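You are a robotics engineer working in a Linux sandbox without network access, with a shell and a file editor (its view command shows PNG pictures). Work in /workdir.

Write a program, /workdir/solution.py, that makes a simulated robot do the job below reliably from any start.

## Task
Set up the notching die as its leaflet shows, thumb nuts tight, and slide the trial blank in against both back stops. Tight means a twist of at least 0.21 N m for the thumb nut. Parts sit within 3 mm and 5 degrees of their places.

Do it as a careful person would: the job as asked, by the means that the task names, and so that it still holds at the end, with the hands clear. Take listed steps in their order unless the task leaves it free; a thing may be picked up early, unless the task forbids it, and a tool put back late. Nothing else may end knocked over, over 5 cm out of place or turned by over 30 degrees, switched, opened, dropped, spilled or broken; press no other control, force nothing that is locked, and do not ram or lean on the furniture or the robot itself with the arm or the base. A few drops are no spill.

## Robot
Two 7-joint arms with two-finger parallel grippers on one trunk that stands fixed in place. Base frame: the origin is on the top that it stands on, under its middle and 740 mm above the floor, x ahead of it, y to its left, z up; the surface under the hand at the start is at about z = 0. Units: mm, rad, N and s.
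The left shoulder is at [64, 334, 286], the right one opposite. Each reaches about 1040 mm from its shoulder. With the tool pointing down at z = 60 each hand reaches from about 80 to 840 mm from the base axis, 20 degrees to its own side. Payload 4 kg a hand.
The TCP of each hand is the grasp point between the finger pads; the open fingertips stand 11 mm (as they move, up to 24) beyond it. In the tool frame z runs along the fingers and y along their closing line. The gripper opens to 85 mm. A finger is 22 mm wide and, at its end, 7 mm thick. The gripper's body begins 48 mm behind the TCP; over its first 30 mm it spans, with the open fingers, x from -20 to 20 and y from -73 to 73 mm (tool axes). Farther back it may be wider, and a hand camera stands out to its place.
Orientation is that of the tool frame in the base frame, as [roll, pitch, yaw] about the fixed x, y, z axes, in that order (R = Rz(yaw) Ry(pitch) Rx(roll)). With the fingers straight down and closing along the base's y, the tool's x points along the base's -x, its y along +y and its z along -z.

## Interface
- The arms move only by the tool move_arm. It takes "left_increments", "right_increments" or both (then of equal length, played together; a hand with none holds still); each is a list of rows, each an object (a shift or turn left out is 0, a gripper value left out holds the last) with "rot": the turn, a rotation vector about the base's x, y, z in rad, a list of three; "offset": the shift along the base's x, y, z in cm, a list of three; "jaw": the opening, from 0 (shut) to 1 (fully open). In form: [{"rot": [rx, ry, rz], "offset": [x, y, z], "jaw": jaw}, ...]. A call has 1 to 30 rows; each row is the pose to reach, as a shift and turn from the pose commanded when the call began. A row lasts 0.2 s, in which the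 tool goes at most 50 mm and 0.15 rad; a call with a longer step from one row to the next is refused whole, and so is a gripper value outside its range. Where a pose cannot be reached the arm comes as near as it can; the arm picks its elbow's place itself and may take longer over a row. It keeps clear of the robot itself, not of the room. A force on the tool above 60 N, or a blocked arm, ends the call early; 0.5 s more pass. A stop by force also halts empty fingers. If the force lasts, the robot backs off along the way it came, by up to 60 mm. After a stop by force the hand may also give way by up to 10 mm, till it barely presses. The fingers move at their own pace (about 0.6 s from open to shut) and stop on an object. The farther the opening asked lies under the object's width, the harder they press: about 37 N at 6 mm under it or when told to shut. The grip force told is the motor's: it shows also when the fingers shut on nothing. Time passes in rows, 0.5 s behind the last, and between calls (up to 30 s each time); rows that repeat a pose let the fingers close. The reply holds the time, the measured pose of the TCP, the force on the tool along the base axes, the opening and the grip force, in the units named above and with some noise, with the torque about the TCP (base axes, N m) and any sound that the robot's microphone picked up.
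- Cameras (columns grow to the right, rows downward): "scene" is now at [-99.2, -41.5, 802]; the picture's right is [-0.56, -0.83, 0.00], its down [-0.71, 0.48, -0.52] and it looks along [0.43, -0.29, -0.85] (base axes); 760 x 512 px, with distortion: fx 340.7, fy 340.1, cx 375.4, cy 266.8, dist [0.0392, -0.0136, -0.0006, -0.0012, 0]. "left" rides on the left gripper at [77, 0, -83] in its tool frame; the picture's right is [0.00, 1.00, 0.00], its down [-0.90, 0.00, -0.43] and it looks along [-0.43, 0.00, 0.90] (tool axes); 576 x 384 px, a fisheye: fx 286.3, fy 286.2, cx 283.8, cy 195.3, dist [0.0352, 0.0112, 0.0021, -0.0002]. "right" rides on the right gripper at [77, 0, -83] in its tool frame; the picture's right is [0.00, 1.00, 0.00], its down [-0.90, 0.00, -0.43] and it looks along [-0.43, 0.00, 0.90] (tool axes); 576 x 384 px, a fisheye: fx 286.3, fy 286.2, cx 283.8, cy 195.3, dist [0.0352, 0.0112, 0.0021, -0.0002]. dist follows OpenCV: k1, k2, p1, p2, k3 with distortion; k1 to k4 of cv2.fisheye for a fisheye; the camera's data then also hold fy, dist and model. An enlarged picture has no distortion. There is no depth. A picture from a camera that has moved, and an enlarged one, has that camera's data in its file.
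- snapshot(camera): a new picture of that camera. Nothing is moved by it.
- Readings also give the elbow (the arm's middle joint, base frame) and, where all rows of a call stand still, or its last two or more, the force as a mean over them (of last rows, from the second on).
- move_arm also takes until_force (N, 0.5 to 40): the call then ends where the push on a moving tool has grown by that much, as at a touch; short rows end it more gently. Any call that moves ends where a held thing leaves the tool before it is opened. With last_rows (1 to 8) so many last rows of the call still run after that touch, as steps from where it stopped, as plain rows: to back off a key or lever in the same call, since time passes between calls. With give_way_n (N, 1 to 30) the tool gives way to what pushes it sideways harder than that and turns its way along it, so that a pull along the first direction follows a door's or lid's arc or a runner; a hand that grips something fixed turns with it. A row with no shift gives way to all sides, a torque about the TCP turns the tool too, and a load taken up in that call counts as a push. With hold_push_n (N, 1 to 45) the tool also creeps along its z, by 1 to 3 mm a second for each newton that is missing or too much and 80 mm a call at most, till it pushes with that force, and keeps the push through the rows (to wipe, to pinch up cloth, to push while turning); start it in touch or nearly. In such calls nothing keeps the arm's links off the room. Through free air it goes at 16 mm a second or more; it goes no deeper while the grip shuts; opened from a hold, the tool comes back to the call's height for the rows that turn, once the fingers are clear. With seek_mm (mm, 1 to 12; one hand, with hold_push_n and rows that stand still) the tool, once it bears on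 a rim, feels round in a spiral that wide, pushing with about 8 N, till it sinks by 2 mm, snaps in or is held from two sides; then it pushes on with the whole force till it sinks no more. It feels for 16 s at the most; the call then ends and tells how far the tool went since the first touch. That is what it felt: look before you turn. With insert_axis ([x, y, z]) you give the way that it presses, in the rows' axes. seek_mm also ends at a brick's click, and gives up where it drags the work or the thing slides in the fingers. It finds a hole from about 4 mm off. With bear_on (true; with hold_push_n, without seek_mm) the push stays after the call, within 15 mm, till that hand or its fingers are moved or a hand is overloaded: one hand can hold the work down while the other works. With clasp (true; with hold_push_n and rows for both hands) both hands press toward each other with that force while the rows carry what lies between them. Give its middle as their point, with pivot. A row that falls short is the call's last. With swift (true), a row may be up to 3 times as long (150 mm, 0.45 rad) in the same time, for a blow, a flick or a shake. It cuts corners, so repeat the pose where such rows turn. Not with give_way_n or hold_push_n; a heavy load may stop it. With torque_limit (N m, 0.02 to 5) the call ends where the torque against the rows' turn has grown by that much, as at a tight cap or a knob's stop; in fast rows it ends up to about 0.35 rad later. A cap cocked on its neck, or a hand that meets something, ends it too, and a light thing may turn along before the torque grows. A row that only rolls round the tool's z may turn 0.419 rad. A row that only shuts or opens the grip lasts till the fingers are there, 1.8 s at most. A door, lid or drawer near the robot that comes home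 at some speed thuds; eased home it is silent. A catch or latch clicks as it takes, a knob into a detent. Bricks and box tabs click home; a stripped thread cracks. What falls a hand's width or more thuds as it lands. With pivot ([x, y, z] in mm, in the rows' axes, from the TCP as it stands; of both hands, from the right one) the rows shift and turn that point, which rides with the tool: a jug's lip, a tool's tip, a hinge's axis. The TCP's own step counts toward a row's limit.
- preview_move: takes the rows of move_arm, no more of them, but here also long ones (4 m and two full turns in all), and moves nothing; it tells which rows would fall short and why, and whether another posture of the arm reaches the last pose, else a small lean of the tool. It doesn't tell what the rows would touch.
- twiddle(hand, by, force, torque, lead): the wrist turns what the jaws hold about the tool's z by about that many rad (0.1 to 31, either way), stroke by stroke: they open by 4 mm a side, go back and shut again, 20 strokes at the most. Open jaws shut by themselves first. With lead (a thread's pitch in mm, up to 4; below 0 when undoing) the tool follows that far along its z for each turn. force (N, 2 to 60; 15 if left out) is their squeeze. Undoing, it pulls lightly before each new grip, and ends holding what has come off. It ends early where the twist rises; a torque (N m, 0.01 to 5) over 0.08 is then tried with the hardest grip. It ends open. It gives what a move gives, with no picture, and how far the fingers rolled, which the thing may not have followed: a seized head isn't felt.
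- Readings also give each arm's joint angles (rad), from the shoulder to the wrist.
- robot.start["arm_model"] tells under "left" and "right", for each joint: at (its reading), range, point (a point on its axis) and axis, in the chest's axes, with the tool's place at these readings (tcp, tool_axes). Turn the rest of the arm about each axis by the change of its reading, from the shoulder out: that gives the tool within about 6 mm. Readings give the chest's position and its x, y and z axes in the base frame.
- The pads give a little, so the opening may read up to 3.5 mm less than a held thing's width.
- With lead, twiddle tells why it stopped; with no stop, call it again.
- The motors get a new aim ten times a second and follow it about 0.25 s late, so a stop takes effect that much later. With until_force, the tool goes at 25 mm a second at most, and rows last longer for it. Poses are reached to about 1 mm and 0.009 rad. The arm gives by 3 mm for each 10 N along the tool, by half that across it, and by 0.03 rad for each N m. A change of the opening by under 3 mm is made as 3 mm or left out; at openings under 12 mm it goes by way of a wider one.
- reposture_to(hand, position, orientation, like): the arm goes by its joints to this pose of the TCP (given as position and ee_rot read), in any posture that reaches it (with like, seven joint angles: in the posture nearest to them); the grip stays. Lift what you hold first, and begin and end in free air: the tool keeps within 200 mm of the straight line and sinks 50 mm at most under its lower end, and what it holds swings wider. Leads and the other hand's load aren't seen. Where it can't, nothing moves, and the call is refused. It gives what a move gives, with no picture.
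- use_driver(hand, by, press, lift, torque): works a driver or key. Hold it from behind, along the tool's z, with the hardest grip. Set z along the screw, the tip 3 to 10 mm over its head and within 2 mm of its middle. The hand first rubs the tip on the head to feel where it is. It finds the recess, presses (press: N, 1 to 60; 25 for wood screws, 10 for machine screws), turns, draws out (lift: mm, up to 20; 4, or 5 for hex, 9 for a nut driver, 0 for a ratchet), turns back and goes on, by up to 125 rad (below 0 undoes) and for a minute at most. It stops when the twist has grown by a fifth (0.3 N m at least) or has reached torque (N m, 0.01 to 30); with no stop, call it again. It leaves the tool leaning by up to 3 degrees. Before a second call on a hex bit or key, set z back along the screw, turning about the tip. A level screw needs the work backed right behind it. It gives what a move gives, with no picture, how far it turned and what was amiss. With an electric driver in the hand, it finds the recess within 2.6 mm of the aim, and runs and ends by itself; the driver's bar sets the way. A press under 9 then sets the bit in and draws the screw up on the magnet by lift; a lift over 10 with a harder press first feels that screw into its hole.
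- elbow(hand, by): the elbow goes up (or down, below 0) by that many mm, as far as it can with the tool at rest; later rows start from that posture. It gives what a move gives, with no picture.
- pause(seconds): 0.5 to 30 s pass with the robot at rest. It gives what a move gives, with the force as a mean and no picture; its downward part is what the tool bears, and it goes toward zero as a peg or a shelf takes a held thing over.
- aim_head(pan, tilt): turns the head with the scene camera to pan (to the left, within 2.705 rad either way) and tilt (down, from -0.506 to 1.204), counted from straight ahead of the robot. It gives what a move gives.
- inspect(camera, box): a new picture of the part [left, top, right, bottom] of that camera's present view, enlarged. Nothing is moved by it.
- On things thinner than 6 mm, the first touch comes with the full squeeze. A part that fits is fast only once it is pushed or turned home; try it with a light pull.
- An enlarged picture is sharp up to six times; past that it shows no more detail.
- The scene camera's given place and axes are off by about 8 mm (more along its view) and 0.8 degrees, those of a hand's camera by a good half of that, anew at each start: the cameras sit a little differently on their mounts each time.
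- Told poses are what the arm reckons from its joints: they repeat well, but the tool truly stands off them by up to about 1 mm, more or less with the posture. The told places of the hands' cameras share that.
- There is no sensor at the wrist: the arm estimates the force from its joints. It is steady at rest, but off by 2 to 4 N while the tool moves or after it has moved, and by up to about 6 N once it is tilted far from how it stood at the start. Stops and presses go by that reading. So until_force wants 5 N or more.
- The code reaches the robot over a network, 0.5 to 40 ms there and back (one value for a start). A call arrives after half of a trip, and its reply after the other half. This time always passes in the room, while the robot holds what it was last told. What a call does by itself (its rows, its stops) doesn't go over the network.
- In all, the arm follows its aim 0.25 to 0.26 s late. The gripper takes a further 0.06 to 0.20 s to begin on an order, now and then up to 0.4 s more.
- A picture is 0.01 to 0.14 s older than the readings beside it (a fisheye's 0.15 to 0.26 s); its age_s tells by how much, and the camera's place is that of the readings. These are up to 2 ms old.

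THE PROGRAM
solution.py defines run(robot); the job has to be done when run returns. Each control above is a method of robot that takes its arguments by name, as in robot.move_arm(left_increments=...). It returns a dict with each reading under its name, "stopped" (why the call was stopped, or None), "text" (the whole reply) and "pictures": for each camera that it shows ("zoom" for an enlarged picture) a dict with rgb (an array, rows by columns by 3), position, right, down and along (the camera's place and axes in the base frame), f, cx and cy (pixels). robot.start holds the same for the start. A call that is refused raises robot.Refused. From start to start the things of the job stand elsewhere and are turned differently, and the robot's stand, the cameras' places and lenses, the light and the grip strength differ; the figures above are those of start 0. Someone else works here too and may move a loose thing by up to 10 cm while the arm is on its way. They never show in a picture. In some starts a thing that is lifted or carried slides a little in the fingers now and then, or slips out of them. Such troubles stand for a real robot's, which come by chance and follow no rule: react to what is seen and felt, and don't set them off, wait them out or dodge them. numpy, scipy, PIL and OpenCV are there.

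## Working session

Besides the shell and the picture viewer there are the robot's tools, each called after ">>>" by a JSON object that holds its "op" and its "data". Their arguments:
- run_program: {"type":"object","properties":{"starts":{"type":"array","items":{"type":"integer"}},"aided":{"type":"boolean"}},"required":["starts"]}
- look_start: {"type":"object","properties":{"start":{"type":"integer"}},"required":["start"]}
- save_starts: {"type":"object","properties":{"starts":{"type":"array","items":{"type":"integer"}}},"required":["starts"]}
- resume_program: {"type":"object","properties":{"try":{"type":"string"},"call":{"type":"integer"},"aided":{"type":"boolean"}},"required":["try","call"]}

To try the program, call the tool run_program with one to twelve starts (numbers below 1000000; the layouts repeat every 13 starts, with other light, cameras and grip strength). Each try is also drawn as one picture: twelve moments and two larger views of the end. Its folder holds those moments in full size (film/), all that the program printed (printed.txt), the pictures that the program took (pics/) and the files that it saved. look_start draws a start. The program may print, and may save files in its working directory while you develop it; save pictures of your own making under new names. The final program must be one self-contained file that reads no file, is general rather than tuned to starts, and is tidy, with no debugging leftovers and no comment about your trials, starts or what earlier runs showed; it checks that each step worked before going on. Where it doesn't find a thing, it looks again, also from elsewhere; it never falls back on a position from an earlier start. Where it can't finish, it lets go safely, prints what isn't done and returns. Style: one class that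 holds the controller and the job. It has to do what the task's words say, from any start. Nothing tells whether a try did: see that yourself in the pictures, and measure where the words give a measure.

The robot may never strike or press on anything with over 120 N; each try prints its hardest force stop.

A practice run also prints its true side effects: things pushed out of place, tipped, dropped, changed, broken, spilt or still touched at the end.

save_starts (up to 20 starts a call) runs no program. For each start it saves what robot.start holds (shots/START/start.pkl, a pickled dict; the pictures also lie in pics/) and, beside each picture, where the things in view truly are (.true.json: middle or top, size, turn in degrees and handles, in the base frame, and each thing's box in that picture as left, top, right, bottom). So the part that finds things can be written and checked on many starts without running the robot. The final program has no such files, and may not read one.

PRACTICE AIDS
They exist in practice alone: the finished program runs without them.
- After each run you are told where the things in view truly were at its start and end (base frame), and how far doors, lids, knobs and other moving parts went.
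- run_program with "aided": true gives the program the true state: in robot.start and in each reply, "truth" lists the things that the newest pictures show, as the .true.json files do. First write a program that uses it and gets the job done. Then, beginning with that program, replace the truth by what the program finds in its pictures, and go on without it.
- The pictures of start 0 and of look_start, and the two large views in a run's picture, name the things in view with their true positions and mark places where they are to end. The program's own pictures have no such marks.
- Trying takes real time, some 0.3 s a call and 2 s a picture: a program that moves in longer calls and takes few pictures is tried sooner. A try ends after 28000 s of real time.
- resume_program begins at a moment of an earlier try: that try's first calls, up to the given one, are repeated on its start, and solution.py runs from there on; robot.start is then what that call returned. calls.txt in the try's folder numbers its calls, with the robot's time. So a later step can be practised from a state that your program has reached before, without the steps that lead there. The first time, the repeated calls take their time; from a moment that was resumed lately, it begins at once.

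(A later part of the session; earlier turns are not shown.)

```bash
cd /workdir/dev; cat p3_cls.py
```

```text
# ---------------------------------------------------------------------------- controller and job

AIR = 16.0
STRIDE = np.array([1, 1, 1, 1, 1, 1, 0.5])
ROUNDS, TRIES = 40, 10
AWKWARD = 9.0
DRAG_FORCE = 28
TWIST, TIGHT = 0.35, 0.26
PLACES = np.array([(-200, -330), (120, -330), (120, 0), (120, 330), (-200, 330), (-200, 0)])
MOUNT_ERROR = np.array([4, 4, 7, 0.007, 0.007, 0.007])
DIE_BODIES = len(SHAPES["die"].bodies)
LEAFLET_WIDTH, WORK_WIDTH = 420, 1240


def loose_thing(kind, pose, match, doubt):
    """A part as it was sighted; failed lists the tool poses in which it was tried before."""
    return SimpleNamespace(kind=kind, pose=pose, match=match, doubt=doubt, loose=True, failed=[])


def tried(thing, tool):
    """How often a thing was reached for in about this way."""
    return sum(sum(np.divide(apart(tool, failed), (15, 0.25))) < 1 for failed in thing.failed)


class DieSetter:
    """Finds the die and its parts and puts them together, with whichever arm suits each step.

    A step that did not work raises RuntimeError and is tried again; LookupError ends the job.
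    """

    def __init__(self, robot):
        self.robot, self.readings = robot, dict(robot.start)
        chest, axes = np.array(self.readings["chest position"]), np.array(self.readings["chest axes"])
        self.shoulder = {}
        for hand in HANDS:
            foot, hinge = self.readings["arm_model"][hand]["point"][:2]
            self.shoulder[hand] = chest + np.array([foot[0], foot[1], hinge[2]]) @ axes
        self.mishaps = (RuntimeError, robot.Refused)
        self.mount = {}
        self.offset = {hand: np.zeros(3) for hand in HANDS}
        self.refused = {hand: [] for hand in HANDS}
        self.dead_ends = {hand: [] for hand in HANDS}
        self.active = None
        self.die = None
        self.things = []
        self.mistakes = []
        self.last_seen = {}
        self.fallen = set()
        self.eyes = []
        self.load = None
        self.stand = None
        self.fed = False
        self.undone = [f"setting the {kind}s" for kind in STEPS] + ["tightening the nuts", "sliding the blank in"]
        self.mat = np.zeros(GRID.shape[:2], bool)
        self.stuff = np.zeros(GRID.shape[:2], bool)
        self.barred = np.zeros(GRID.shape[:2], bool)
        self.map_obstacles()

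    # ------------------------------------------------------------------ readings and plain moves

    def command(self, control, **arguments):
        """Calls one of the robot's controls; returns why it was stopped, or None."""
        self.readings.update(getattr(self.robot, control)(**arguments))
        stopped = self.readings["stopped"]
        if self.load and ("left the tool" in (stopped or "") or not self.holding(self.load)):
            raise RuntimeError(f"the {self.load.thing.kind} slipped")
        return stopped

    def tool(self, hand):
        spin = Rotation.from_euler("xyz", self.readings[f"{hand}_ee_rot"]).as_rotvec()
        return shift(*(self.readings[f"{hand}_position"] + self.offset[hand])) @ turn(spin)

    def joints(self, hand):
        return SIGNS[hand] * self.readings[f"{hand}_joint angles"]

    def opening(self, hand):
        return int(np.clip(round(self.readings[f"{hand}_opening"]), 0, OPEN))

    def carries(self, hand):
        return self.load is not None and self.load.hand == hand

    def nearer_hand(self, pose=None):
        """The hand whose arm stands nearer to a pose, by default to the die."""
        place = (self.die if pose is None else pose)[:3, 3]
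        return min(HANDS, key=lambda hand: np.linalg.norm(self.shoulder[hand] - place))

    def rows(self, hand, poses, opening=None):
        start, rows = self.tool(hand), []
        for pose in poses:
            vector = difference(start, pose)
            rows.append({"offset": (vector[:3] / 10).tolist(), "rot": vector[3:].tolist()})
            if opening is not None:
                rows[-1]["jaw"] = float(opening / OPEN)
        return {f"{hand}_increments": rows}

    def follow(self, hand, poses, step=48.0, rest=0, opening=None, **options):
        """Leads the tool through poses, at most step mm a row; returns why it was stopped."""
        poses = list(poses) + [poses[-1]] * rest
        while poses:
            path = [self.tool(hand)]
            for pose in poses:
                start, vector = path[-1], difference(path[-1], pose)
                length, angle = apart(start, pose)
                count = int(max(length / step, angle / 0.14)) + 1
                path += [advanced(start, vector * k / count) for k in range(1, count + 1)]
            stopped = self.command("move_arm", **self.rows(hand, path[1:22], opening), **options)
            if stopped:
                return stopped
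            if apart(self.tool(hand), path[:22][-1])[0] > 25:
                return "the arm fell short"
            poses = path[22:]
        return None

    def move(self, hand, *poses, **options):
        """Like follow, for free air, where nothing may stop the tool.

        Rows count from the commanded pose, which lies beyond the tool's while that presses on
        something. What is left over from such a start is made up for.
        """
        stopped = self.follow(hand, poses, **options)
        if not stopped and apart(self.tool(hand), poses[-1])[0] > 2.5:
            stopped = self.follow(hand, poses[-1:], **options)
        length, angle = apart(self.tool(hand), poses[-1])
        if stopped or length > 4 or angle > 0.05:
            raise RuntimeError(f"the {hand} hand did not get through: {stopped or 'it fell short'}")

    def meets(self, hand, goal, step, force=9):
        """Feels its way to a pose; tells whether it met something. As friction can feign a touch, it has to repeat."""
        places = [np.full(3, np.inf)]
        while self.follow(hand, [goal], step=step, rest=1, until_force=force):
            places.append(self.tool(hand)[:3, 3])
            if np.linalg.norm(places[-1] - places[-2]) < 3 or len(places) > 4:
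                return apart(self.tool(hand), goal)[0] > 1.5
        return False

    def reposture(self, hand, joints):
        """Goes to a posture by the joints; returns False if the robot refuses to."""
        tool = forward(self.shoulder[hand], joints)[2]
        angles = Rotation.from_matrix(tool[:3, :3]).as_euler("xyz")
        try:
            stopped = self.command("reposture_to", hand=hand, position=(tool[:3, 3] - self.offset[hand]).tolist(),
                                   orientation=angles.tolist(), like=(SIGNS[hand] * joints).tolist())
        except self.robot.Refused:
            return False
        if stopped:
            raise RuntimeError(f"the {hand} arm did not get through: {stopped}")
        return True

    # ------------------------------------------------------------------ keeping clear

    def map_obstacles(self):
        """Reads from the bench map its near edge, the wall, and distances from clutter, bulky things and leaflets."""
        x, middle = GRID[..., 0], 330 if self.die is None else self.die[0, 3]
        unknown = ~largest(broad(self.mat | footprint(self.bodies(), 12), 26))
        self.leaflets = np.logical_or.accumulate(broad(unknown & (x > middle + 110), 56), axis=0) | self.barred
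        bulky = broad(unknown & (x > middle - 100), 56)
        fall = self.mat[:-5].mean(1) - self.mat[5:].mean(1)
        self.wall = max(middle + 340, x[(fall * (x[5:, 0] > middle + 340)).argmax(), 0])
        self.edge = x[2 + (fall * (x[5:, 0] < 0)).argmin(), 0]
        self.barriers = [(distance_to(self.stuff & (x > self.edge + 12)) - CELL / 2, HOLDER_TOP, 0),
                         (distance_to(bulky), 110, 0), (distance_to(self.leaflets) - 10, 275, 0.3)]

    def bar_leaflets(self):
        """Notes for good where the leaflets stand, since their print may pass for the mat in a close picture."""
        x, y = (GRID - self.die[:2, 3]).transpose(2, 0, 1)
        depth = (self.leaflets & (x < 340) & (abs(y) < LEAFLET_WIDTH)).mean(0)
        middle = y[0, ndimage.uniform_filter1d(depth, int(LEAFLET_WIDTH / CELL)).argmax()]
        filled = ndimage.maximum_filter1d(self.leaflets, int(200 / CELL), axis=1)
        self.barred = filled & (abs(y - middle) < LEAFLET_WIDTH / 2) | self.leaflets & (abs(y) > WORK_WIDTH / 2 - 100)
        self.things = [thing for thing in self.things if self.in_bounds(thing.pose)]
        self.map_obstacles()

    def in_bounds(self, pose):
        """Whether a part of the job could lie there."""
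        return abs(pose[1, 3] - self.die[1, 3]) < WORK_WIDTH / 2 and not self.barred[cells(pose[:3, 3])]

    def bodies(self, without=None):
        """The solid bodies of the die and of all known things that are not in a hand."""
        found = [] if self.die is None else placed(SHAPES["die"].bodies, self.die)
        for thing in self.things:
            if thing is not without and not (self.load and thing is self.load.thing):
                found += placed(SHAPES[thing.kind].bodies, thing.pose)
        return found

    def canopies(self, without):
        """The pose of the blank while it overhangs its stand, so that nothing can be lifted from under it."""
        return [blank.pose for blank in self.loose("blank")
                if on_stand(blank.pose) and blank is not without and not (self.load and blank is self.load.thing)]

    def surroundings(self, hand, without=None, other=None):
        """What an arm has to keep clear of. The other arm is in a given posture, holds something, or is parked."""
        mate, bodies = HANDS[hand == "left"], self.bodies(without)
        for pose in self.canopies(without):
            bodies.append(prism(moved(pose, SHAPES["blank"].bodies[0].corners)[:, :2], 0, STAND_TOP))
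        if other is None and self.carries(mate):
            other = self.joints(mate)
            bodies += placed(SHAPES[self.load.thing.kind].bodies, self.tool(mate) @ inverse(self.load.grip))
        joints = self.parked(mate) if other is None else other
        tool = forward(self.shoulder[mate], joints)[2]
        robot = TRUNK + links(self.shoulder[mate], joints)
        robot.append((moved(tool, (20, 0, -110)), moved(tool, (0, 0, -50)), 85))
        return SimpleNamespace(bodies=bodies, robot=robot)

    def room(self, hand, joints, around, opening, load=None, floor=None):
        """The least gap that a posture leaves, less a reserve for the arm and for the robot itself.

        load holds points of a carried thing in the tool frame; floor is the height to stay above.
        """
        tool = forward(self.shoulder[hand], joints)[2]
        column, upper, fore, wrist = links(self.shoulder[hand], joints)
        local = gripper(opening).points[::1 if floor is None else 3]
        local = local if load is None else np.vstack([local, load])
        arm = np.vstack([np.linspace(start, end, 8) for start, end, _ in (fore, wrist)])
        points = np.vstack([moved(tool, local), arm])
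        radii = np.r_[np.zeros(len(local)), np.full(len(arm), fore[2])]
        gaps = np.maximum(points[:, 2], self.edge - points[:, 0])
        gaps[:len(local)] += np.where(local[:, 2] < -30, -3, 99)
        if floor is not None:
            gaps = np.minimum(gaps, points[:, 2] - floor)
        gaps = np.minimum(gaps, self.wall - 10 - points[:, 0])
        for distance, height, lean in self.barriers:
            beside = distance[cells(points - lean * points[:, 2:] * X)]
            gaps = np.minimum(gaps, np.maximum(beside, points[:, 2] - height))
        low, high = points.min(0), points.max(0)
        for body in around.bodies:
            if np.linalg.norm(body.middle.clip(low, high) - body.middle) < body.reach + 75:
                gaps = np.minimum(gaps, (points @ body.planes[:, :3].T + body.planes[:, 3]).max(1))
        gaps[len(local):] -= 10
        for start, end, radius in around.robot + [column]:
            gaps = np.minimum(gaps, segment_distance(points, start, end) - radius - 12)
        own = np.r_[:len(local), len(local) + 10:len(points)]
        gaps[own] = np.minimum(gaps[own], segment_distance(points[own], *upper[:2]) - upper[2] - 12)
        return (gaps - radii).min()

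    def nearest(self, hand, tool, joints):
        """The posture for a tool pose that lies nearest to a given one, or None if it is far."""
        options = postures(self.shoulder[hand], tool)
        best = min(options, key=lambda q: np.linalg.norm(q - joints), default=None)
        return best if best is not None and abs(best - joints).max() < 1.2 else None

    def route(self, hand, start, goal, around, opening, load, effort=1500):
        """Postures that lead to a goal through free air when the joints go straight between them, or None."""
        def room(joints):
            return self.room(hand, joints, around, opening, load, floor=30)

        def free(joints):
            return (excess(joints, 0.03) <= excess(start, 0.03)
                    and all(abs(joints - q).max() > 0.2 for q in self.refused[hand])
                    and room(joints) >= min(air, *(gap - 2 + air * np.linalg.norm(joints - q) for q, gap in ends)))

        ends, air, hints = [(joints, room(joints)) for joints in (start, goal)], AIR, []
        for joints in (start, goal):
            lifted = joints
            for rise in (60, 140, 220, 300):
                lifted = self.nearest(hand, shift(z=rise) @ forward(self.shoulder[hand], joints)[2], lifted)
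                if lifted is None:
                    break
                hints.append(lifted)
            for lean, bend in ((0.1, 1.6), (-0.3, 1.75)):
                hints += [np.r_[joints[0], lean, 0, bend, wrist] for wrist in
                          (joints[4:], *((0, np.pi - lean - bend, roll) for roll in (start[6], goal[6])))]
        chain = shortest([start, goal] + list(filter(free, hints)), free)
        for air in (AIR, AIR / 2):
            chain = chain or explored(start, goal, hints, free, effort // 2)
        return chain

    def access(self, hand, joints, around, opening, load):
        """A cost for the way from a posture out to the parked one; infinite if none is found."""
        outside = np.r_[self.parked(hand)[:6], joints[6]]
        for cost, effort in ((0, 0), (2.5, 300)):
            if self.route(hand, joints, outside, around, opening, load, effort):
                return cost
        return np.inf

    def travel(self, hand, goal, opening=None):
        """Takes an arm to a posture through free air, once the other arm is out of the way."""
        if not self.carries(HANDS[hand == "left"]):
            self.park(HANDS[hand == "left"])
        self.go(hand, goal, opening)

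    def go(self, hand, goal, opening=None):
        """Takes an arm to a posture, by another way wherever the robot refuses one."""
        mate, self.active = HANDS[hand == "left"], hand
        load = cargo(self.load.thing.kind, self.load.grip) if self.carries(hand) else None
        around = self.surroundings(hand, other=None if self.carries(mate) else self.joints(mate))
< truncated lines 288-680 >
...---------------------- taking and setting down

    def set_jaws(self, hand, opening):
        self.follow(hand, [self.tool(hand)], opening=opening)

    def holding(self, load):
        opening, force = self.readings[f"{load.hand}_opening"], self.readings[f"{load.hand}_grasp_force"]
        return max(0.35, load.width - 4.5) < opening < load.width + 2.5 and force > 10

    def pick(self, plan):
        """Takes a thing as planned. Returns False, with nothing touched, if it lies otherwise."""
        thing, hand, kind = plan.thing, plan.hand, plan.thing.kind
        self.travel(hand, plan.joints, plan.opening)
        planned, half = thing.pose, SHAPES[kind].size.max() / 2
        views = [self.look(hand, centre(kind, thing.pose), half + 85)]
        self.take_in(views[0])
        if not self.knows(thing):
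            return False
        spread = (2, 2, 2.5 if kind == "stop" else 0.5, 0, 0, 0 if kind in ROUND and not lying(planned) else 3 / half)
        for near in (False, True):
            tool, drawn, lifted, hover = thing.pose @ inverse(planned) @ plan.path
            if near:
                thing.failed.append(tool)
                self.move(hand, lifted @ shift(z=-20), rest=2)
                views.append(self.look(hand, centre(kind, thing.pose), half + 20))
            pose, share = align(views, kind, thing.pose, spread, self.bodies(thing))
            if near and share < 0.75:
                pose, share = align(views[1:], kind, thing.pose, spread, self.bodies(thing))
            if share < 0.55:
                self.move(hand, hover)
                self.dismiss(thing)
                return False
            thing.pose = pose
            length, angle = misplaced(kind, pose, planned)
            if not near and (length > np.clip(plan.gap - 1.5, 1.2, 3) or angle > 0.06):
                return False
        tool, drawn, lifted, hover = thing.pose @ inverse(planned) @ plan.path
        self.move(hand, lifted)
        if not any(self.meets(hand, goal, 3.5) for goal in (drawn, tool) if apart(self.tool(hand), goal)[0] > 1.5):
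            self.set_jaws(hand, 0)
        load = SimpleNamespace(thing=thing, hand=hand, width=plan.width, grip=inverse(thing.pose) @ self.tool(hand))
        if not self.holding(load):
            self.set_jaws(hand, plan.opening)
            self.move(hand, shift(*drawn[:2, 3] - self.tool(hand)[:2, 3]) @ self.tool(hand), lifted, hover, step=15)
            raise RuntimeError(f"the {kind} was not gripped")
        self.load = load
        if self.follow(hand, [drawn, lifted], step=5, until_force=25):
            self.follow(hand, [drawn], step=5, until_force=12)
            self.let_go(70)
            raise RuntimeError(f"the {kind} is caught under something")
        self.mat |= footprint(placed(SHAPES[kind].bodies, thing.pose), 0) & ~self.stuff
        self.move(hand, hover, step=25)
        return True

    def set_aside(self, spots):
        """Sets the load down on the bench, at one of some spots."""
        load, hand = self.load, self.load.hand
        plan = self.plan_put(hand, load.thing.kind, load.grip, load.width, spots, self.surroundings(hand))
        if plan is None:
            raise RuntimeError(f"there is no place to set the {load.thing.kind} down")
        self.travel(hand, plan.joints)
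        tool = seating(load.thing.kind, plan.seat, load.grip, load.width)
        self.move(hand, shift(z=plan.rise) @ tool, step=20)
        self.follow(hand, [shift(z=-1) @ tool], step=3, rest=1, until_force=8)
        self.let_go(60)

    def slides(self, thing):
        """Paths on which a thing can slide over free bench, each with its cost, the easiest first."""
        free = (self.free_bench(thing) > 0) | footprint(placed(SHAPES[thing.kind].bodies, thing.pose), 3)
        for pose in self.canopies(thing):
            stands = [body for end in (STAND, STAND @ shift(-2 * STAND[0, 3])) for body in
                      placed(SHAPES["stand"].bodies, pose @ end)]
            free |= footprint(placed(SHAPES["blank"].bodies, pose), 9) & ~footprint(stands, 0)
        room = leeway(thing.kind, thing.pose, free)
        total, previous = sliding(room, thing.pose)
        away = np.linalg.norm(COARSE - thing.pose[:2, 3], axis=2)
        goals = (np.indices(room.shape) % np.where(away < 60, 2, 4) == 0).all(0) & (away > 9) & (away < 280)
        for goal in sorted(np.flatnonzero(goals & (room > 3)), key=lambda cell: total[cell]):
            way = trail(previous, goal)
            if room.flat[way].min() > -5:
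                yield total[goal] / 40, shifts(way, thing.pose)

    def plan_drag(self, thing):
        """The best way to slide a thing, with the fingertips on its top, to where it can be pinched."""
        kind, around, presses, best = thing.kind, {hand: self.surroundings(hand, thing) for hand in HANDS}, [], None
        for (cost, tool, opening), hand in product(pressings(kind, thing.pose), self.mount):
            stations = [(shift(z=20) @ tool @ shift(z=-80), opening, None), (shift(z=12) @ tool, opening, None),
                        (tool, opening, None)]
            way = len(presses) < 40 and self.way(hand, stations, around[hand])
            if way:
                presses.append((cost + way.cost, hand, stations, way.joints))
        presses = sorted(presses, key=lambda press: press[0])[:12]
        for cost, path in self.slides(thing) if presses else ():
            if best and cost + presses[0][0] > best.cost:
                break
            cost += self.pinching_cost(kind, shift(*path[-1]) @ thing.pose, around)
            for effort, hand, stations, joints in presses:
                total = cost + effort
                if total >= (best.cost if best else np.inf):
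                    break
                (hover, opening, _), _, (tool, _, _) = stations
                along = [(shift(*point) @ tool, opening, None) for point in path]
                if self.way(hand, stations + along + [(shift(*path[-1]) @ hover, opening, None)], around[hand]):
                    best = SimpleNamespace(cost=total, hand=hand, joints=joints, tool=tool, opening=opening, path=path)
        return best

    def pinching_cost(self, kind, pose, around):
        """How hard it would be to take a thing if it lay in some pose, and so that it can then be righted."""
        tilts = TILTS[[0, 3, 4]] if pose[2, 2] > 0.7 else TILTS[5:]
        for tilt, hand in product(tilts, self.mount):
            useful = [grasp for grasp in grasps(kind, pose, [tilt]) if grasp[1][2, 2] < -0.5 or not lying(pose)]
            for cost, grip, width in useful[:2]:
                lifted, opening = shift(z=30) @ pose @ grip, int(width + 18)
                stations = [(tool, opening, cargo(kind, grip)) for tool in (lifted @ shift(z=-85), lifted)]
                way = self.way(hand, stations + [(pose @ grip, opening, None)], around[hand])
                if way:
                    return 2 * cost + 1.5 * way.cost
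        return np.inf

    def drag(self, thing, plan):
        hand, planned = plan.hand, thing.pose
        self.travel(hand, plan.joints, plan.opening)
        hover = self.tool(hand)
        self.take_in(self.look(hand, centre(thing.kind, planned), 160))
        if not self.knows(thing) or misplaced(thing.kind, thing.pose, planned)[0] > 6:
            return
        self.move(hand, shift(z=12) @ plan.tool, step=20)
        stopped = self.follow(hand, [shift(z=-6) @ plan.tool], step=3, until_force=6)
        start = self.tool(hand)
        if stopped:
            self.follow(hand, 6 * [start] + [shift(*point) @ start for point in plan.path], rest=1,
                        step=3 + np.linalg.norm(plan.path[-1]) / 50, hold_push_n=DRAG_FORCE, insert_axis=[0, 0, -1])
        slid = shift(*(self.tool(hand) - start)[:2, 3])
        self.follow(hand, [shift(z=15) @ self.tool(hand)], step=5)
        thing.pose, thing.doubt = slid @ planned, np.inf
        self.move(hand, slid @ hover, step=20, rest=2)
        self.take_in(self.look(hand, centre(thing.kind, thing.pose), 160))

    def bring_out(self, thing):
        """Looks closer at a thing that cannot be taken for its seat and, if that is all, moves it."""
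        if thing.doubt > 330:
            self.survey(2 * [thing.pose[:2, 3]], 260, thing.kind)
            thing.doubt = min(thing.doubt, 330)
            return
        spots = self.free_spots(thing)
        plan = self.plan_pick(thing, spots)
        slidable = thing.kind != "stop" or lying(thing.pose)
        slide = slidable and (plan is None or plan.cost > AWKWARD) and self.plan_drag(thing)
        if slide:
            return self.drag(thing, slide)
        if plan:
            return self.pick(plan) and self.set_aside(spots)
        self.dismiss(thing)
        raise RuntimeError(f"the {thing.kind} cannot be reached")

    def let_go(self, rise):
        """Opens the fingers, notes where that leaves the load, and lifts the hand away."""
        load, self.load = self.load, None
        load.thing.pose, load.thing.doubt = self.tool(load.hand) @ inverse(load.grip), np.inf
        self.set_jaws(load.hand, min(load.width + 9, OPEN))
        self.move(load.hand, shift(z=rise) @ self.tool(load.hand), step=15, rest=2)

    def see_load(self, view):
        """Measures how the load sits between the fingers."""
        load = self.load
        tool = self.tool(load.hand)
        pads = tool @ shift(z=fingertip(load.width) - 6)
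        near, far = (align([view], load.thing.kind, tool @ inverse(load.grip), spread, frame=pads)
                     for spread in ((1.5, 0.5, 1.5, 0.008, 0.03, 0.008), (6, 1.2, 6, 0.008, 0.12, 0.008)))
        pose, share = far if far[1] > near[1] + 0.08 else near
        if share < 0.55:
            raise RuntimeError(f"the {load.thing.kind} is not seen in the fingers")
        load.grip = inverse(pose) @ tool
        return pose

    def see_die(self, view, screens=()):
        """The die's pose as one picture has it, so that the camera's errors cancel out."""
        screens = self.bodies()[DIE_BODIES:] + list(screens)
        die, share = align([view], "die", self.die, (1, 1, 1, 0, 0, 0.004), screens)
        return die if share > 0.6 else self.die

    def line_up(self, seat, heights):
        """Holds the load over a seat on the die, measuring both in one picture; returns the seat as seen."""
        load, kind = self.load, self.load.thing.kind
        local = inverse(self.die) @ seat
        for number, rise in enumerate(heights + 3 * heights[-1:]):
            self.move(load.hand, shift(z=rise) @ seat @ load.grip, step=20, rest=2)
            view = self.look(load.hand, moved(seat, (0, 0, rise - 10)), max(SHAPES[kind].size[0] / 2 + 25, 75))
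            held = self.see_load(view)
            seat = self.see_die(view, placed(SHAPES[kind].bodies, held)) @ local
            length, angle = misplaced(kind, held, shift(0, 0, held[2, 3] - seat[2, 3]) @ seat)
            if number >= len(heights) - 1 and length < 0.6 and angle < 0.02:
                break
        return seat

    def put(self, seats):
        """Sets the load on one of the seats and checks it there; returns that seat's number."""
        load, kind, hand = self.load, self.load.thing.kind, self.load.hand
        plan = self.plan_put(hand, kind, load.grip, load.width, seats, self.surroundings(hand))
        if plan is None:
            raise RuntimeError(f"the {kind} cannot be set down as it is held")
        self.travel(hand, plan.joints)
        heights = [plan.rise + 35, plan.rise]
        for attempt in range(3):
            seat = self.line_up(plan.seat, heights[attempt > 0:])
            tool = seating(kind, seat, load.grip, load.width)
            self.follow(hand, [shift(z=-0.8) @ tool], step=2.5, rest=1, until_force=10 + 3 * attempt)
            if attempt and self.tool(hand)[2, 3] > tool[2, 3] + 2.5:
                self.follow(hand, [self.tool(hand)], rest=2, hold_push_n=12, seek_mm=3, insert_axis=[0, 0, -1])
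            if self.tool(hand)[2, 3] < tool[2, 3] + 2.5:
                break
            self.move(hand, shift(z=tool[2, 3] + plan.rise - self.tool(hand)[2, 3]) @ self.tool(hand), step=6)
        else:
            raise RuntimeError(f"the {kind} does not go onto its seat")
        self.let_go(plan.rise + 25)
        view = self.look(hand, centre(kind, plan.seat), max(SHAPES[kind].size.max() / 2 + 30, 75))
        if not self.seated(load.thing, view, plan.seat):
            raise RuntimeError(f"the {kind} does not sit on its seat")
        return plan.index

    def seated(self, thing, view, seat):
        """Whether a picture shows a thing on its seat; if it is not even near, it counts as lost."""
        kind, die = thing.kind, self.see_die(view)
        spread = (1, 1, 1.5, 0.015, 0.015, 0 if kind in ROUND else 3 / SHAPES[kind].size.max())
        pose, share = align([view], kind, die @ inverse(self.die) @ seat, spread, self.bodies(thing))
        thing.pose = self.die @ inverse(die) @ pose
        length, angle = misplaced(kind, thing.pose, seat)
        if share < 0.6:
            self.lose(thing)
        thing.loose = share < 0.6 or length > 2.5 or angle > 0.05
        return not thing.loose

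    def tighten(self, nut):
        """Turns a thumb nut down until its twist rises, and checks that it has come down."""
        hand, width = self.active, SHAPES["nut"].size[1]
        around = self.surroundings(hand, nut)
        for _ in range(3):
            spot = shift(*nut.pose[:2, 3], max(nut.pose[2, 3], STRIPPER_TOP + 3) + 3 + fingertip(width))
            tool = spot @ turn(Z, heading(spot[:3, 3] - self.shoulder[hand])) @ DOWN
            way = self.way(hand, [(shift(z=60) @ tool, 44, None), (tool, 44, None)], around)
            if way is None:
                raise RuntimeError("the nut cannot be reached from above")
            self.travel(hand, way.joints, 44)
            nut.pose = align([self.look(hand, centre("nut", nut.pose), 50)], "nut", nut.pose,
                             (1, 1, 0.5, 0, 0, 0), around.bodies)[0]
            tool[:2, 3] = nut.pose[:2, 3]
            self.move(hand, shift(z=25) @ tool)
            self.follow(hand, [tool], step=4, until_force=10)
            for _ in range(6):
                stopped = self.command("twiddle", hand=hand, by=31, force=15, torque=TWIST, lead=1.25) or ""
                if stopped:
                    break
            slipped_at = re.search(r"about ([\d.]+) N m", stopped)
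            tight = float(slipped_at[1]) > TIGHT if slipped_at else "twist" in stopped
            self.move(hand, shift(z=60) @ self.tool(hand), step=15, rest=2)
            view = self.look(hand, centre("nut", nut.pose), 50)
            down = shift(*nut.pose[:2, 3], STRIPPER_TOP + 2)
            nut.pose, share = align([view], "nut", down, (0.4, 0.4, 3, 0, 0, 0), around.bodies)
            if tight and share > 0.5 and nut.pose[2, 3] < STRIPPER_TOP + 3.5:
                return True
        raise RuntimeError("the nut does not come tight")
```

```bash
cd /workdir/dev; sed -n '300,419p' p4_blank.py
```

```text
    def insert_blank(self):
        """Takes the blank one stage on, from wherever it is; tells whether it is then at the stops."""
        if self.load:
            hand = self.load.hand
            way = self.load.jams < 2 and self.plan_feed(hand, self.load.grip, self.surroundings(hand))
            if way:
                self.feed(way)
            else:
                self.hand_over()
            return False
        if self.fed:
            pose = self.blank_in_die(self.look_from_afar(moved(self.die, (-40, 0, PLATE_TOP)), 280, 190))
            if pose is not None:
                return self.push_blank(pose)
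            self.fallen.add("blank")
        blank = self.see_blank()
        ledge = self.plan_pinch(blank)
        if ledge:
            self.pinch(blank, ledge)
            return False
        self.fallen.add("blank")
        if blank.pose[0, 3] > self.edge + 150:
            self.survey([(self.edge + 130, blank.pose[1, 3])], 420)
        self.drag(blank, self.plan_haul(blank))
        return False

    # ------------------------------------------------------------------ the job

    def fit_one(self, kind, seats):
        """Tries to put a part on one of the empty seats, which then leaves the list."""
        if self.load:
            self.set_aside(self.free_spots(self.load.thing))
        for index, seat in enumerate(seats):
            if kind in self.last_seen and np.linalg.norm(self.last_seen[kind] - seat[:2, 3]) < 20:
                view, thing = self.look_from_afar(centre(kind, seat), 190, 105), loose_thing(kind, seat, 1, 200)
                self.things.append(thing)
                if self.seated(thing, view, seat):
                    del self.last_seen[kind], seats[index]
                    return True
        things = self.find(kind, len(seats))[:len(seats)]
        plans = filter(None, (self.plan_pick(thing, seats) for thing in things))
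        plan = min(plans, key=lambda plan: plan.cost, default=None)
        if plan is None or plan.cost > AWKWARD and len(plan.thing.failed) > 2:
            self.bring_out(plan.thing if plan else things[0])
            return False
        if not self.pick(plan):
            return False
        seats.pop(self.put(seats))
        return True

    def recover(self):
        """After a mishap: notes whether the load is lost, and gets the hand up into free air."""
        hand, load, self.load = self.active, self.load, None
        self.command("pause", seconds=1)
        if load and self.holding(load):
            self.load = load
        elif load:
            load.thing.pose = self.tool(load.hand) @ inverse(load.grip)
            self.lose(load.thing)
        if hand and self.tool(hand)[2, 3] < 150:
            self.follow(hand, [self.aloft(hand, self.tool(hand))], step=8, until_force=20)

    def persist(self, step, *arguments):
        """Repeats a step until it tells that it is done."""
        failures = 0
        for _ in range(ROUNDS):
            try:
                if step(*arguments):
                    return
            except self.mishaps as mishap:
                failures += 1
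                with suppress(*self.mishaps):
                    self.recover()
                if failures == TRIES:
                    raise
                print(f"Trying again, since {mishap}.")
        raise RuntimeError("it did not work in many tries")

    def give_up(self):
        """Lowers what a hand holds until it rests on something, and lets go."""
        load = self.load
        if load:
            tool = self.tool(load.hand)
            self.follow(load.hand, [shift(z=10 - tool[2, 3]) @ tool], step=5, until_force=8)
            if load.thing.kind != "blank":
                return self.let_go(80)
            self.load = None
            self.set_jaws(load.hand, LEAVE_OPENING)
            outside = withdrawn(shift(z=5) @ self.tool(load.hand), load.grip)
            self.move(load.hand, outside, self.aloft(load.hand, outside), step=8)

    def work(self):
        try:
            self.persist(self.find_die)
            self.survey(self.die[:2, 3] + PLACES, 460)
            for hand in set(HANDS) - set(self.mount):
                with suppress(*self.mishaps):
                    self.calibrate(hand, self.die)
            self.bar_leaflets()
            for kind, seats in STEPS.items():
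                seats = [self.die @ seat for seat in seats]
                while seats:
                    self.persist(self.fit_one, kind, seats)
                self.undone.pop(0)
            for nut in [thing for thing in self.things if thing.kind == "nut" and not thing.loose]:
                self.persist(self.tighten, nut)
            self.undone.pop(0)
            self.persist(self.insert_blank)
            print("The die is set up and the blank is in.")
        except (*self.mishaps, LookupError) as reason:
            print(f"Stopped, since {reason}. Not done: {', '.join(self.undone)}.")
            with suppress(*self.mishaps):
                self.give_up()
        with suppress(*self.mishaps):
            for hand in HANDS:
                self.park(hand)


def run(robot):
    DieSetter(robot).work()
```

```bash
cd /workdir/dev; sed -n '283,685p' p3_cls.py
```

```text
    def go(self, hand, goal, opening=None):
        """Takes an arm to a posture, by another way wherever the robot refuses one."""
        mate, self.active = HANDS[hand == "left"], hand
        load = cargo(self.load.thing.kind, self.load.grip) if self.carries(hand) else None
        around = self.surroundings(hand, other=None if self.carries(mate) else self.joints(mate))
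        self.refused[hand].clear()
        for stride in (1.3, 0.5, 0.5, 0.3, 0.3):
            route = self.route(hand, self.joints(hand), goal, around, self.opening(hand), load)
            if route is None:
                break
            steps = [joints for start, end in zip(route, route[1:]) for joints in
                     np.linspace(start, end, int((abs(end - start) * STRIDE).max() / stride) + 2)[1:]]
            refused = next((joints for joints in steps if not self.reposture(hand, joints)), None)
            if refused is None or abs(self.joints(hand) - goal).max() < 0.35:
                return self.move(hand, forward(self.shoulder[hand], goal)[2], rest=1, opening=opening)
            if stride < 1 and min(abs(refused - end).max() for end in (goal, self.joints(hand))) > 0.25:
                self.refused[hand].append(refused)
        self.dead_ends[hand].append(goal)
        raise RuntimeError(f"the {hand} arm finds no free way")

    def shunned(self, hand, joints):
        """A cost for postures like those to which no way was found before."""
        return 3 * sum(abs(joints - end).max() < 0.4 for end in self.dead_ends[hand])

    def parked(self, hand):
        """The posture of an arm that is turned aside, high above the bench."""
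        side = np.sign(self.shoulder[hand][1])
        return np.array([1.65 * side, 0.08, 0, 1.64, 0, 1.42, self.joints(hand)[6].clip(-2.5, 2.5)])

    def park(self, hand):
        if abs(self.joints(hand) - self.parked(hand)).max() > 0.25:
            self.go(hand, self.parked(hand))

    # ------------------------------------------------------------------ looking

    def picture(self, camera, box):
        self.command("inspect", camera=camera, box=[int(edge) for edge in box])
        view = make_view(self.readings["pictures"]["zoom"], self.mount.get(camera, np.eye(4)))
        robot = TRUNK[:3] + [link for hand in HANDS for link in links(self.shoulder[hand], self.joints(hand))
                             [:2 if hand == camera else 4]]
        view.screens = [rod(start, end, radius + 8) for start, end, radius in robot]
        for hand in HANDS:
            if hand == camera:
                tool = view.told @ inverse(CAMERA)
                self.offset[hand] = tool[:3, 3] - self.readings[f"{hand}_position"]
            view.screens += placed(gripper(self.opening(hand)).bodies, self.tool(hand))
        return view

    def look(self, hand, point, half):
        """An enlarged picture from a hand's camera of what lies within half mm of a point."""
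        lens = self.robot.start["pictures"][hand]
        size = np.array(lens["rgb"].shape[1::-1])
        local = moved(inverse(self.tool(hand) @ CAMERA @ self.mount.get(hand, np.eye(4))), point)
        aside = np.hypot(*local[:2]) + 1e-6
        centre = (lens["cx"], lens["cy"]) + lens["f"] * np.arctan2(aside, local[2]) * local[:2] / aside
        reach = min(lens["f"] * np.arctan(half / np.linalg.norm(local)), size[1] / 2)
        centre = centre.clip(reach, size - reach)
        return self.picture(hand, np.r_[centre - reach, centre + reach])

    def look_from_afar(self, point, distance, half, earlier=(), hands=None):
        """Takes a hand to where it has a clear view of a point, unlike the earlier views, and looks."""
        options = []
        for hand, yaw, tilt in product(hands or self.mount, YAWS, (0, 0.3, -0.3, 0.6)):
            upright = turn(Z, yaw) @ turn(Y, tilt) @ DOWN
            sight = moved(upright @ CAMERA @ turn(X, 0.2), (0, 0, distance))
            tool = shift(*(point - sight)) @ upright
            for joints in postures(self.shoulder[hand], tool, [0])[:1]:
                alike = [apart(eye, tool @ CAMERA) for eye in earlier]
                cost = (0.3 * np.linalg.norm(joints - self.joints(hand)) + strain(joints) + abs(tilt)
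                        + 2 * (hand != self.active) + self.shunned(hand, joints)
                        + sum(4 * np.exp(-(length / 400) ** 2 - (angle / 1.1) ** 2) for length, angle in alike))
                options.append((cost, hand, joints, moved(tool, CAMERA[:3, 3])))
        ring = point + np.c_[circle(0, 0, half / 2, 8), np.zeros(8)]
        robot = [rod(*link) for hand in HANDS for link in
                 links(self.shoulder[hand], self.joints(hand))[:4 if self.carries(hand) else 1]]
        robot += [rod(*part) for part in TRUNK[:3]]
        options.sort(key=lambda option: option[0] + 3 * hidden(ring, option[3], robot, 0).mean())
        for _, hand, joints, _ in options:
            if self.room(hand, joints, self.surroundings(hand), int(OPEN), floor=30) > AIR:
                self.travel(hand, joints, OPEN)
                return self.look(hand, point, half)
        raise RuntimeError("no hand can get a view of the place")

    def find_die(self):
        """Finds the die with the head's camera and makes sure of it with a hand's."""
        height, width = self.robot.start["pictures"]["scene"]["rgb"].shape[:2]
        for pan in (None, 0.0, -0.8, 0.8):
            if pan is not None:
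                for hand in HANDS:
                    self.park(hand)
                self.command("aim_head", pan=pan, tilt=1.0)
                self.command("pause", seconds=0.5)
            view = self.picture("scene", (0, 0, width, height))
            shown = ~silhouette(view, view.screens, 0)
            for pose in patches(view, "die", colours(view, shown), shown, 0.28)[:2]:
                if self.calibrate(self.nearer_hand(pose), pose):
                    return True
        raise RuntimeError("the die was not found")

    def calibrate(self, hand, rough):
        """Measures the die and how a hand's camera is mounted, from three sides."""
        earlier, views, poses = [], [], []
        for side in (0, 1, -1, 0, 1, -1):
            distance, half = (310, 240) if side else (420, 330)
            view = self.look_from_afar(moved(rough, (0, 95 * side, SHOE_TOP)), distance, half, earlier, [hand])
            earlier.append(view.eye)
            shown = ~silhouette(view, view.screens, 4)
            found = patches(view, "die", colours(view, shown), shown, 0.45)
            if not found and not views:
                return False
            if found:
                pose, share = align([view], "die", found[0], (5, 5, 3, 0.01, 0.01, 0.04))
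                rough = pose if share > 0.7 or not views else rough
                if share > 0.7:
                    views.append(view)
                    poses.append(pose)
            if len(views) == 3:
                break
        if len(views) < 3:
            return False
        self.fit_mount(hand, views, poses, rough if self.die is None else self.die)
        for view in views:
            view.eye = view.told @ self.mount[hand]
            self.take_in(view)
        return True

    def fit_mount(self, hand, views, dies, known):
        """Finds the camera's mount and the die's pose that best explain where pictures show the die and the fingers."""
        def miss(view, kind, seen, pose, mount):
            points = SHAPES[kind].edges[::5, :3]
            expected = view.eye @ inverse(view.told @ mount) @ pose
            pixels = project(view, moved(expected, points)) - project(view, moved(seen, points))
            return pixels.ravel() / np.sqrt(len(points))

        def misfit(values):
            mount, die = nudge(values[:6]), shift(*values[6:8]) @ turn(Z, values[8])
            kept = (values[6:] - first[6:]) * (30, 30, 9000) * (self.die is not None)
            return np.concatenate([3 * miss(view, "die", seen, die, mount) for view, seen in zip(views, dies)]
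                                  + [miss(view, "fingers", seen, tool, mount) for view, seen, tool in fingers]
                                  + [values[:6] / MOUNT_ERROR, kept])

        fingers = []
        for view in views:
            tool, bare = view.told @ inverse(CAMERA), SimpleNamespace(**{**vars(view), "screens": []})
            seen, share = align([bare], "fingers", tool, (5, 5, 9, 0, 0, 0), frame=view.told @ shift(z=120))
            if share > 0.75:
                fingers.append((view, seen, tool))
        first = np.r_[np.zeros(6), known[:2, 3], heading(known[:3, 0])]
        fit = least_squares(misfit, first, x_scale="jac")
        self.mount[hand] = nudge(fit.x[:6])
        self.die = shift(*fit.x[6:8]) @ turn(Z, fit.x[8])

    def take_in(self, view):
        """Brings the list of loose things and the bench map up to date with a picture."""
        fixed = placed(SHAPES["die"].bodies, self.die)
        for thing in self.things:
            if not thing.loose:
                fixed += placed(SHAPES[thing.kind].bodies, thing.pose)
        shown = ~silhouette(view, view.screens, 4) & ~silhouette(view, fixed, 2)
        if shown.mean() < 0.05:
            return
        layers = colours(view, shown)
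        seen = overhead(view, shown, 0) > 0.99
        green = seen & (overhead(view, layers["mat"], 0) > 0.5)
        mat = broad(green, 10)
        for thing in [thing for thing in self.things if thing.loose]:
            form, eye = SHAPES[thing.kind], view.eye[:3, 3]
            rays = moved(thing.pose, 0.4 * form.middle + 0.6 * form.edges[:, :3]) - eye
            if mat[cells(eye - rays * eye[2] / np.minimum(rays[:, 2:], -1))].mean() > 0.85:
                self.forget(thing)
        for kind, pose, match in sightings(view, layers, shown, fixed, self.fallen):
            self.note(kind, pose, match, apart(view.eye, pose)[0])
        for thing in self.loose("stop"):
            if seen[cells(thing.pose[:3, 3])] and hollow(view, centre("stop", thing.pose)):
                self.dismiss(thing)
        explained = overhead(view, silhouette(view, self.bodies(), 5), 0) > 0
        self.mat |= mat
        self.stuff |= broad(seen & ~green & ~explained, 6)
        self.stuff &= ~self.mat & ~footprint(self.bodies(), 4)
        self.map_obstacles()

    def knows(self, thing):
        return any(thing is other for other in self.things)

    def forget(self, thing):
        self.things = [other for other in self.things if other is not thing]
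        self.last_seen[thing.kind] = thing.pose[:2, 3]

    def lose(self, thing):
        """Notes that a thing has fallen, and may now lie anyhow."""
        self.forget(thing)
        self.fallen.add(thing.kind)

    def dismiss(self, thing):
        """Strikes off something that was taken for a part by mistake."""
        self.things = [other for other in self.things if other is not thing]
        self.mistakes.append((thing.kind, thing.pose))

    def note(self, kind, pose, match, distance):
        """Lists a sighted thing, unless something at its place was seen better before."""
        doubt = distance / match ** 2
        if not self.in_bounds(pose):
            return
        rivals = [thing for thing in self.things if thing.loose and overlap(thing.kind, thing.pose, kind, pose)]
        if any(overlap(*mistake, kind, pose) for mistake in self.mistakes if distance > 300):
            return
        for thing in rivals:
            unmoved = np.linalg.norm(centre(thing.kind, thing.pose) - centre(kind, pose)) < 12
            if thing.doubt < doubt and (unmoved or thing.kind != kind):
                return
        same = next((thing for thing in rivals if thing.kind == kind), None)
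        for thing in rivals:
            if thing is not same:
                self.forget(thing)
        if same is None:
            self.things.append(loose_thing(kind, pose, match, doubt))
            return
        reversed_ = kind in ("gauge", "blank") and pose[:3, 0] @ same.pose[:3, 0] < 0
        same.pose, same.doubt, same.match = pose @ turn(Z, np.pi * reversed_), doubt, match

    def survey(self, places, distance, kind=None, wanted=99):
        """Looks at places on the bench, from new sides if a kind is sought, till enough of it is known."""
        views = []
        for x, y in places:
            if len(self.loose(kind)) < wanted:
                earlier = self.eyes if kind else ()
                views.append(self.look_from_afar(np.array([x, y, 0]), distance, 300, earlier))
                self.eyes.append(views[-1].eye)
                self.take_in(views[-1])
        return views

    def seek(self, kind, views):
        """Lists a fallen part that leans on something or lies on top of it, if several pictures agree on it."""
        bodies, colour = self.bodies(), LOOKS[kind].colour
        painted = [(body, "yellow" if body.middle[2] < SHOE_TOP else "pale") for body in bodies[:DIE_BODIES]]
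        painted += [(body, LOOKS[thing.kind].colour) for thing in self.things if thing.kind in LOOKS
                    for body in placed(SHAPES[thing.kind].bodies, thing.pose)]
        reliefs, poses = [relief([body for body in bodies if body.reach > least]) for least in (0, 25)], []
        for view in views:
            shown, alike = ~silhouette(view, view.screens, 4), False
            for body, paint in sorted(painted, key=lambda item: item[0].middle[2]):
                alike = np.where(silhouette(view, [body], 2 * (paint == colour)), paint == colour, alike)
            layers = colours(view, shown)
            for raised in (0, 25, 50, 75):
                roughs = filter(self.in_bounds, patches(view, kind, layers, shown & ~alike, 0.35, raised))
                for rough in list(roughs)[:3]:
                    for guess, heights in product(guesses(kind, rough, True), reliefs):
                        pose = draped(kind, guess, heights)
                        if abs(pose[2, 3] - guess[2, 3] - raised) < 22 and all(
                                sum(np.divide(apart(pose, other), (6, 0.15))) > 1 for other in poses):
                            poses.append(pose)
        fits = [align(views, kind, pose, (4, 4, 2, 0.05, 0.05, 2 * slack(kind, pose)), bodies) for pose in poses]
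        fits = [(pose, share) for pose, share in fits if share > 0.7 and all(
            np.linalg.norm(centre(kind, pose) - centre(kind, thing.pose)) > 10
            for thing in self.things if thing.kind == kind)]
        if fits:
            pose, share = max(fits, key=lambda fit: fit[1])
            self.things.append(loose_thing(kind, pose, share, 200))

    def loose(self, kind):
        """The loose things of a kind, the surest first."""
        return sorted((thing for thing in self.things if thing.loose and thing.kind == kind),
                      key=lambda thing: -thing.match)

    def find(self, kind, wanted=1):
        """The loose things of a kind. Looks round the place where one went missing, and all over if none is known."""
        if kind in self.last_seen:
            self.search(kind, self.last_seen.pop(kind), min(wanted, len(self.loose(kind)) + 1))
        for places, distance in ((PLACES, 400), (0.6 * PLACES, 330), (1.4 * PLACES, 400), (0.8 * PLACES[::-1], 330)):
            self.survey(self.die[:2, 3] + places, distance, kind, 1)
            if not self.loose(kind):
                self.mistakes.clear()
                self.fallen.add(kind)
                self.search(kind, self.die[:2, 3], 1)
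        if not self.loose(kind):
            raise LookupError(f"no {kind} was found")
        return self.loose(kind)

    def search(self, kind, place, wanted):
        views = self.survey(3 * [place], 340, kind, wanted)
        if len(self.loose(kind)) < wanted and kind in self.fallen:
            self.seek(kind, views)

    def free_bench(self, thing):
        """The distance of each cell of the bench map from all that is neither bare mat nor that thing."""
        own = footprint(placed(SHAPES[thing.kind].bodies, thing.pose), 14) & ~self.stuff
        gaps = ~broad(~(self.mat | own), 8)
        return distance_to(~gaps | self.stuff | footprint(self.bodies(thing), 0))

    def free_spots(self, thing):
        """Poses in which a thing could rest nearby with room all round; tumbled only if it can then be righted."""
        kind, around = thing.kind, {hand: self.surroundings(hand, thing) for hand in HANDS}
        room = self.free_bench(thing) > SHAPES[kind].size.max() / 2 + 35
        room &= (GRID[..., 0] > (100 if self.load else 230)) & (abs(GRID[..., 1] - self.die[1, 3]) < 420)
        if self.load:
            room &= abs(np.linalg.norm(GRID - self.shoulder[self.load.hand][:2], axis=2) - 460) < 180
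        for tool in thing.failed:
            room &= np.linalg.norm(GRID - tool[:2, 3], axis=2) > 60
        away, places = np.linalg.norm(GRID - thing.pose[:2, 3], axis=2), []
        while room.any() and len(places) < 6:
            places.append(shift(*GRID[room][away[room].argmin()]))
            room &= np.linalg.norm(GRID - places[-1][:2, 3], axis=2) > 90
        spots = [place @ turn(Z, yaw) for place, yaw in product(places, YAWS[::3])]
        for rest in TUMBLED.get(kind, []):
            if rest[2, 2] > thing.pose[2, 2] - 0.5:
                yaws = YAWS[::2] if lying(rest) else [0]
                poses = [place @ turn(Z, yaw) @ rest for place, yaw in product(places, yaws)]
                costs = np.array([self.pinching_cost(kind, pose, around) for pose in poses])
                spots += [poses[k] for k in costs.argsort()[:8] if costs[k] < costs.min() + 1]
        return spots

    # ------------------------------------------------------------------ planning

    def way(self, hand, stations, around):
        """Cost and first posture of a short way through stations (tool pose, opening, load), or None."""
        for last in postures(self.shoulder[hand], stations[-1][0])[:3]:
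            joints, least, effort = last, np.inf, strain(last)
            for tool, opening, load in reversed(stations):
                joints = self.nearest(hand, tool, joints)
                least = -1 if joints is None else min(least, self.room(hand, joints, around, opening, load))
                if least < 0.8:
                    break
            else:
                cost = (effort + strain(joints)) / 3 + 2 * max(0, 1 - least / 9) + self.shunned(hand, joints)
                return SimpleNamespace(cost=cost, joints=joints, last=last, gap=least)
        return None

    def plan_put(self, hand, kind, grip, width, seats, around):
        """The best way to set a held thing on one of the seats, or None."""
        best = None
        for index, seat, tool in placings(kind, grip, width, seats):
            cost = np.arccos(-tool[2, 2].clip(-1, 1)) ** 2 + 6 * (1 - seat[2, 2])
            if best and cost > best.cost:
                continue
            rise = FREE_ABOVE[kind] + 6 - seat[2, 3] if on_die(seat) else 20
            opening = int(width + 8)
            stations = [(shift(z=rise + 45) @ tool, opening, cargo(kind, grip)),
                        (shift(z=rise) @ tool, opening, None), (shift(z=rise / 2) @ tool, opening, None),
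                        (tool, opening, None)]
            way = self.way(hand, stations, around)
            if way:
                way.cost += cost + 0.1 * abs(way.joints[6])
                if best is None or way.cost < best.cost:
                    best = SimpleNamespace(**vars(way), index=index, seat=seat, rise=rise)
        return best

    def ways_out(self, thing, tool):
        """Paths, each with its cost, on which a tool can take a thing up; the empty tool comes the same way.

        A thing that lies by the shoe or by the blank may first have to be drawn out sideways.
        """
        outline = moved(thing.pose, SHAPES[thing.kind].edges[:, :3])
        covers = [(pose, (75, 108)) for pose in self.canopies(thing)] + [(self.die, (120, 175))]
        near = [pose for pose, half in covers if (abs(moved(inverse(pose), outline)[:, :2]) < half).all(1).any()]
        low = outline[:, 2].min()
        rise = 20 + (30 * bool(near) if low < 20 else max(0, STUD_TOP - 14 - low))
        outward = tool[:2, 0] / np.linalg.norm(tool[:2, 0])
        outward *= np.sign(outward @ (thing.pose - (near or [self.die])[0])[:2, 3])
        for length in (0, 14, 30, 55) if near and low < 20 else (0,):
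            drawn = shift(*(length * outward), 0.8 * (length > 0)) @ tool
            lifted = shift(z=rise) @ drawn
            yield length / 60, [tool, drawn, lifted, lifted @ shift(z=-85)]

    def plan_pick(self, thing, seats):
        """The best way to take a thing so that it can be set on one of the seats, or None."""
        best, kind, puts = None, thing.kind, {}
        around = {hand: self.surroundings(hand, thing) for hand in HANDS}
        for (cost, grip, width), hand in product(grasps(kind, thing.pose), self.mount):
            tool, load, ways = thing.pose @ grip, cargo(kind, grip), []
            cost += 1.2 * (hand != self.active) + 3 * tried(thing, tool)
            limit, shut = best.cost if best else np.inf, (tool, int(width), None)
            if cost >= limit or not next(placings(kind, grip, width, seats), None):
                continue
            if not self.way(hand, [(tool, int(width + 8), None), shut], around[hand]):
                continue
            for (effort, path), (extra, spare) in product(self.ways_out(thing, tool), ((0, 18), (0.7, 8))):
                if cost + effort + extra >= min([limit] + [way.cost for way in ways]):
                    continue
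                (_, drawn, lifted, hover), opening = path, int(width + spare)
                aloft = [hover, lifted @ shift(z=-40), lifted @ shift(z=-15), lifted]
                aloft += [] if on_die(thing.pose) else [(lifted + drawn) / 2]
                way = self.way(hand, [(pose, opening, load) for pose in aloft]
                               + [(drawn, opening, None), (tool, opening, None), shut], around[hand])
                if way:
                    way.cost += cost + effort + extra + 3 * max(0, 1 - way.gap / 4)
                    ways.append(SimpleNamespace(**vars(way), thing=thing, hand=hand, grip=grip, width=width,
                                                opening=opening, path=path))
            way = min(ways, key=lambda way: way.cost, default=None)
            if way is None or way.cost >= limit:
                continue
            key = hand, *(inverse(grip)[:, 2:] if kind in ROUND else grip).round(2).flat
            if key not in puts:
                puts[key] = self.plan_put(hand, kind, grip, width, seats, around[hand])
            way.cost += (puts[key].cost if puts[key] else np.inf) + 0.08 * abs(way.joints - self.joints(hand)).max()
            best = way if way.cost < limit else best
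        return best

    # ------------------------------------------------------------------ taking and setting down

    def set_jaws(self, hand, opening):
        self.follow(hand, [self.tool(hand)], opening=opening)

    def holding(self, load):
```

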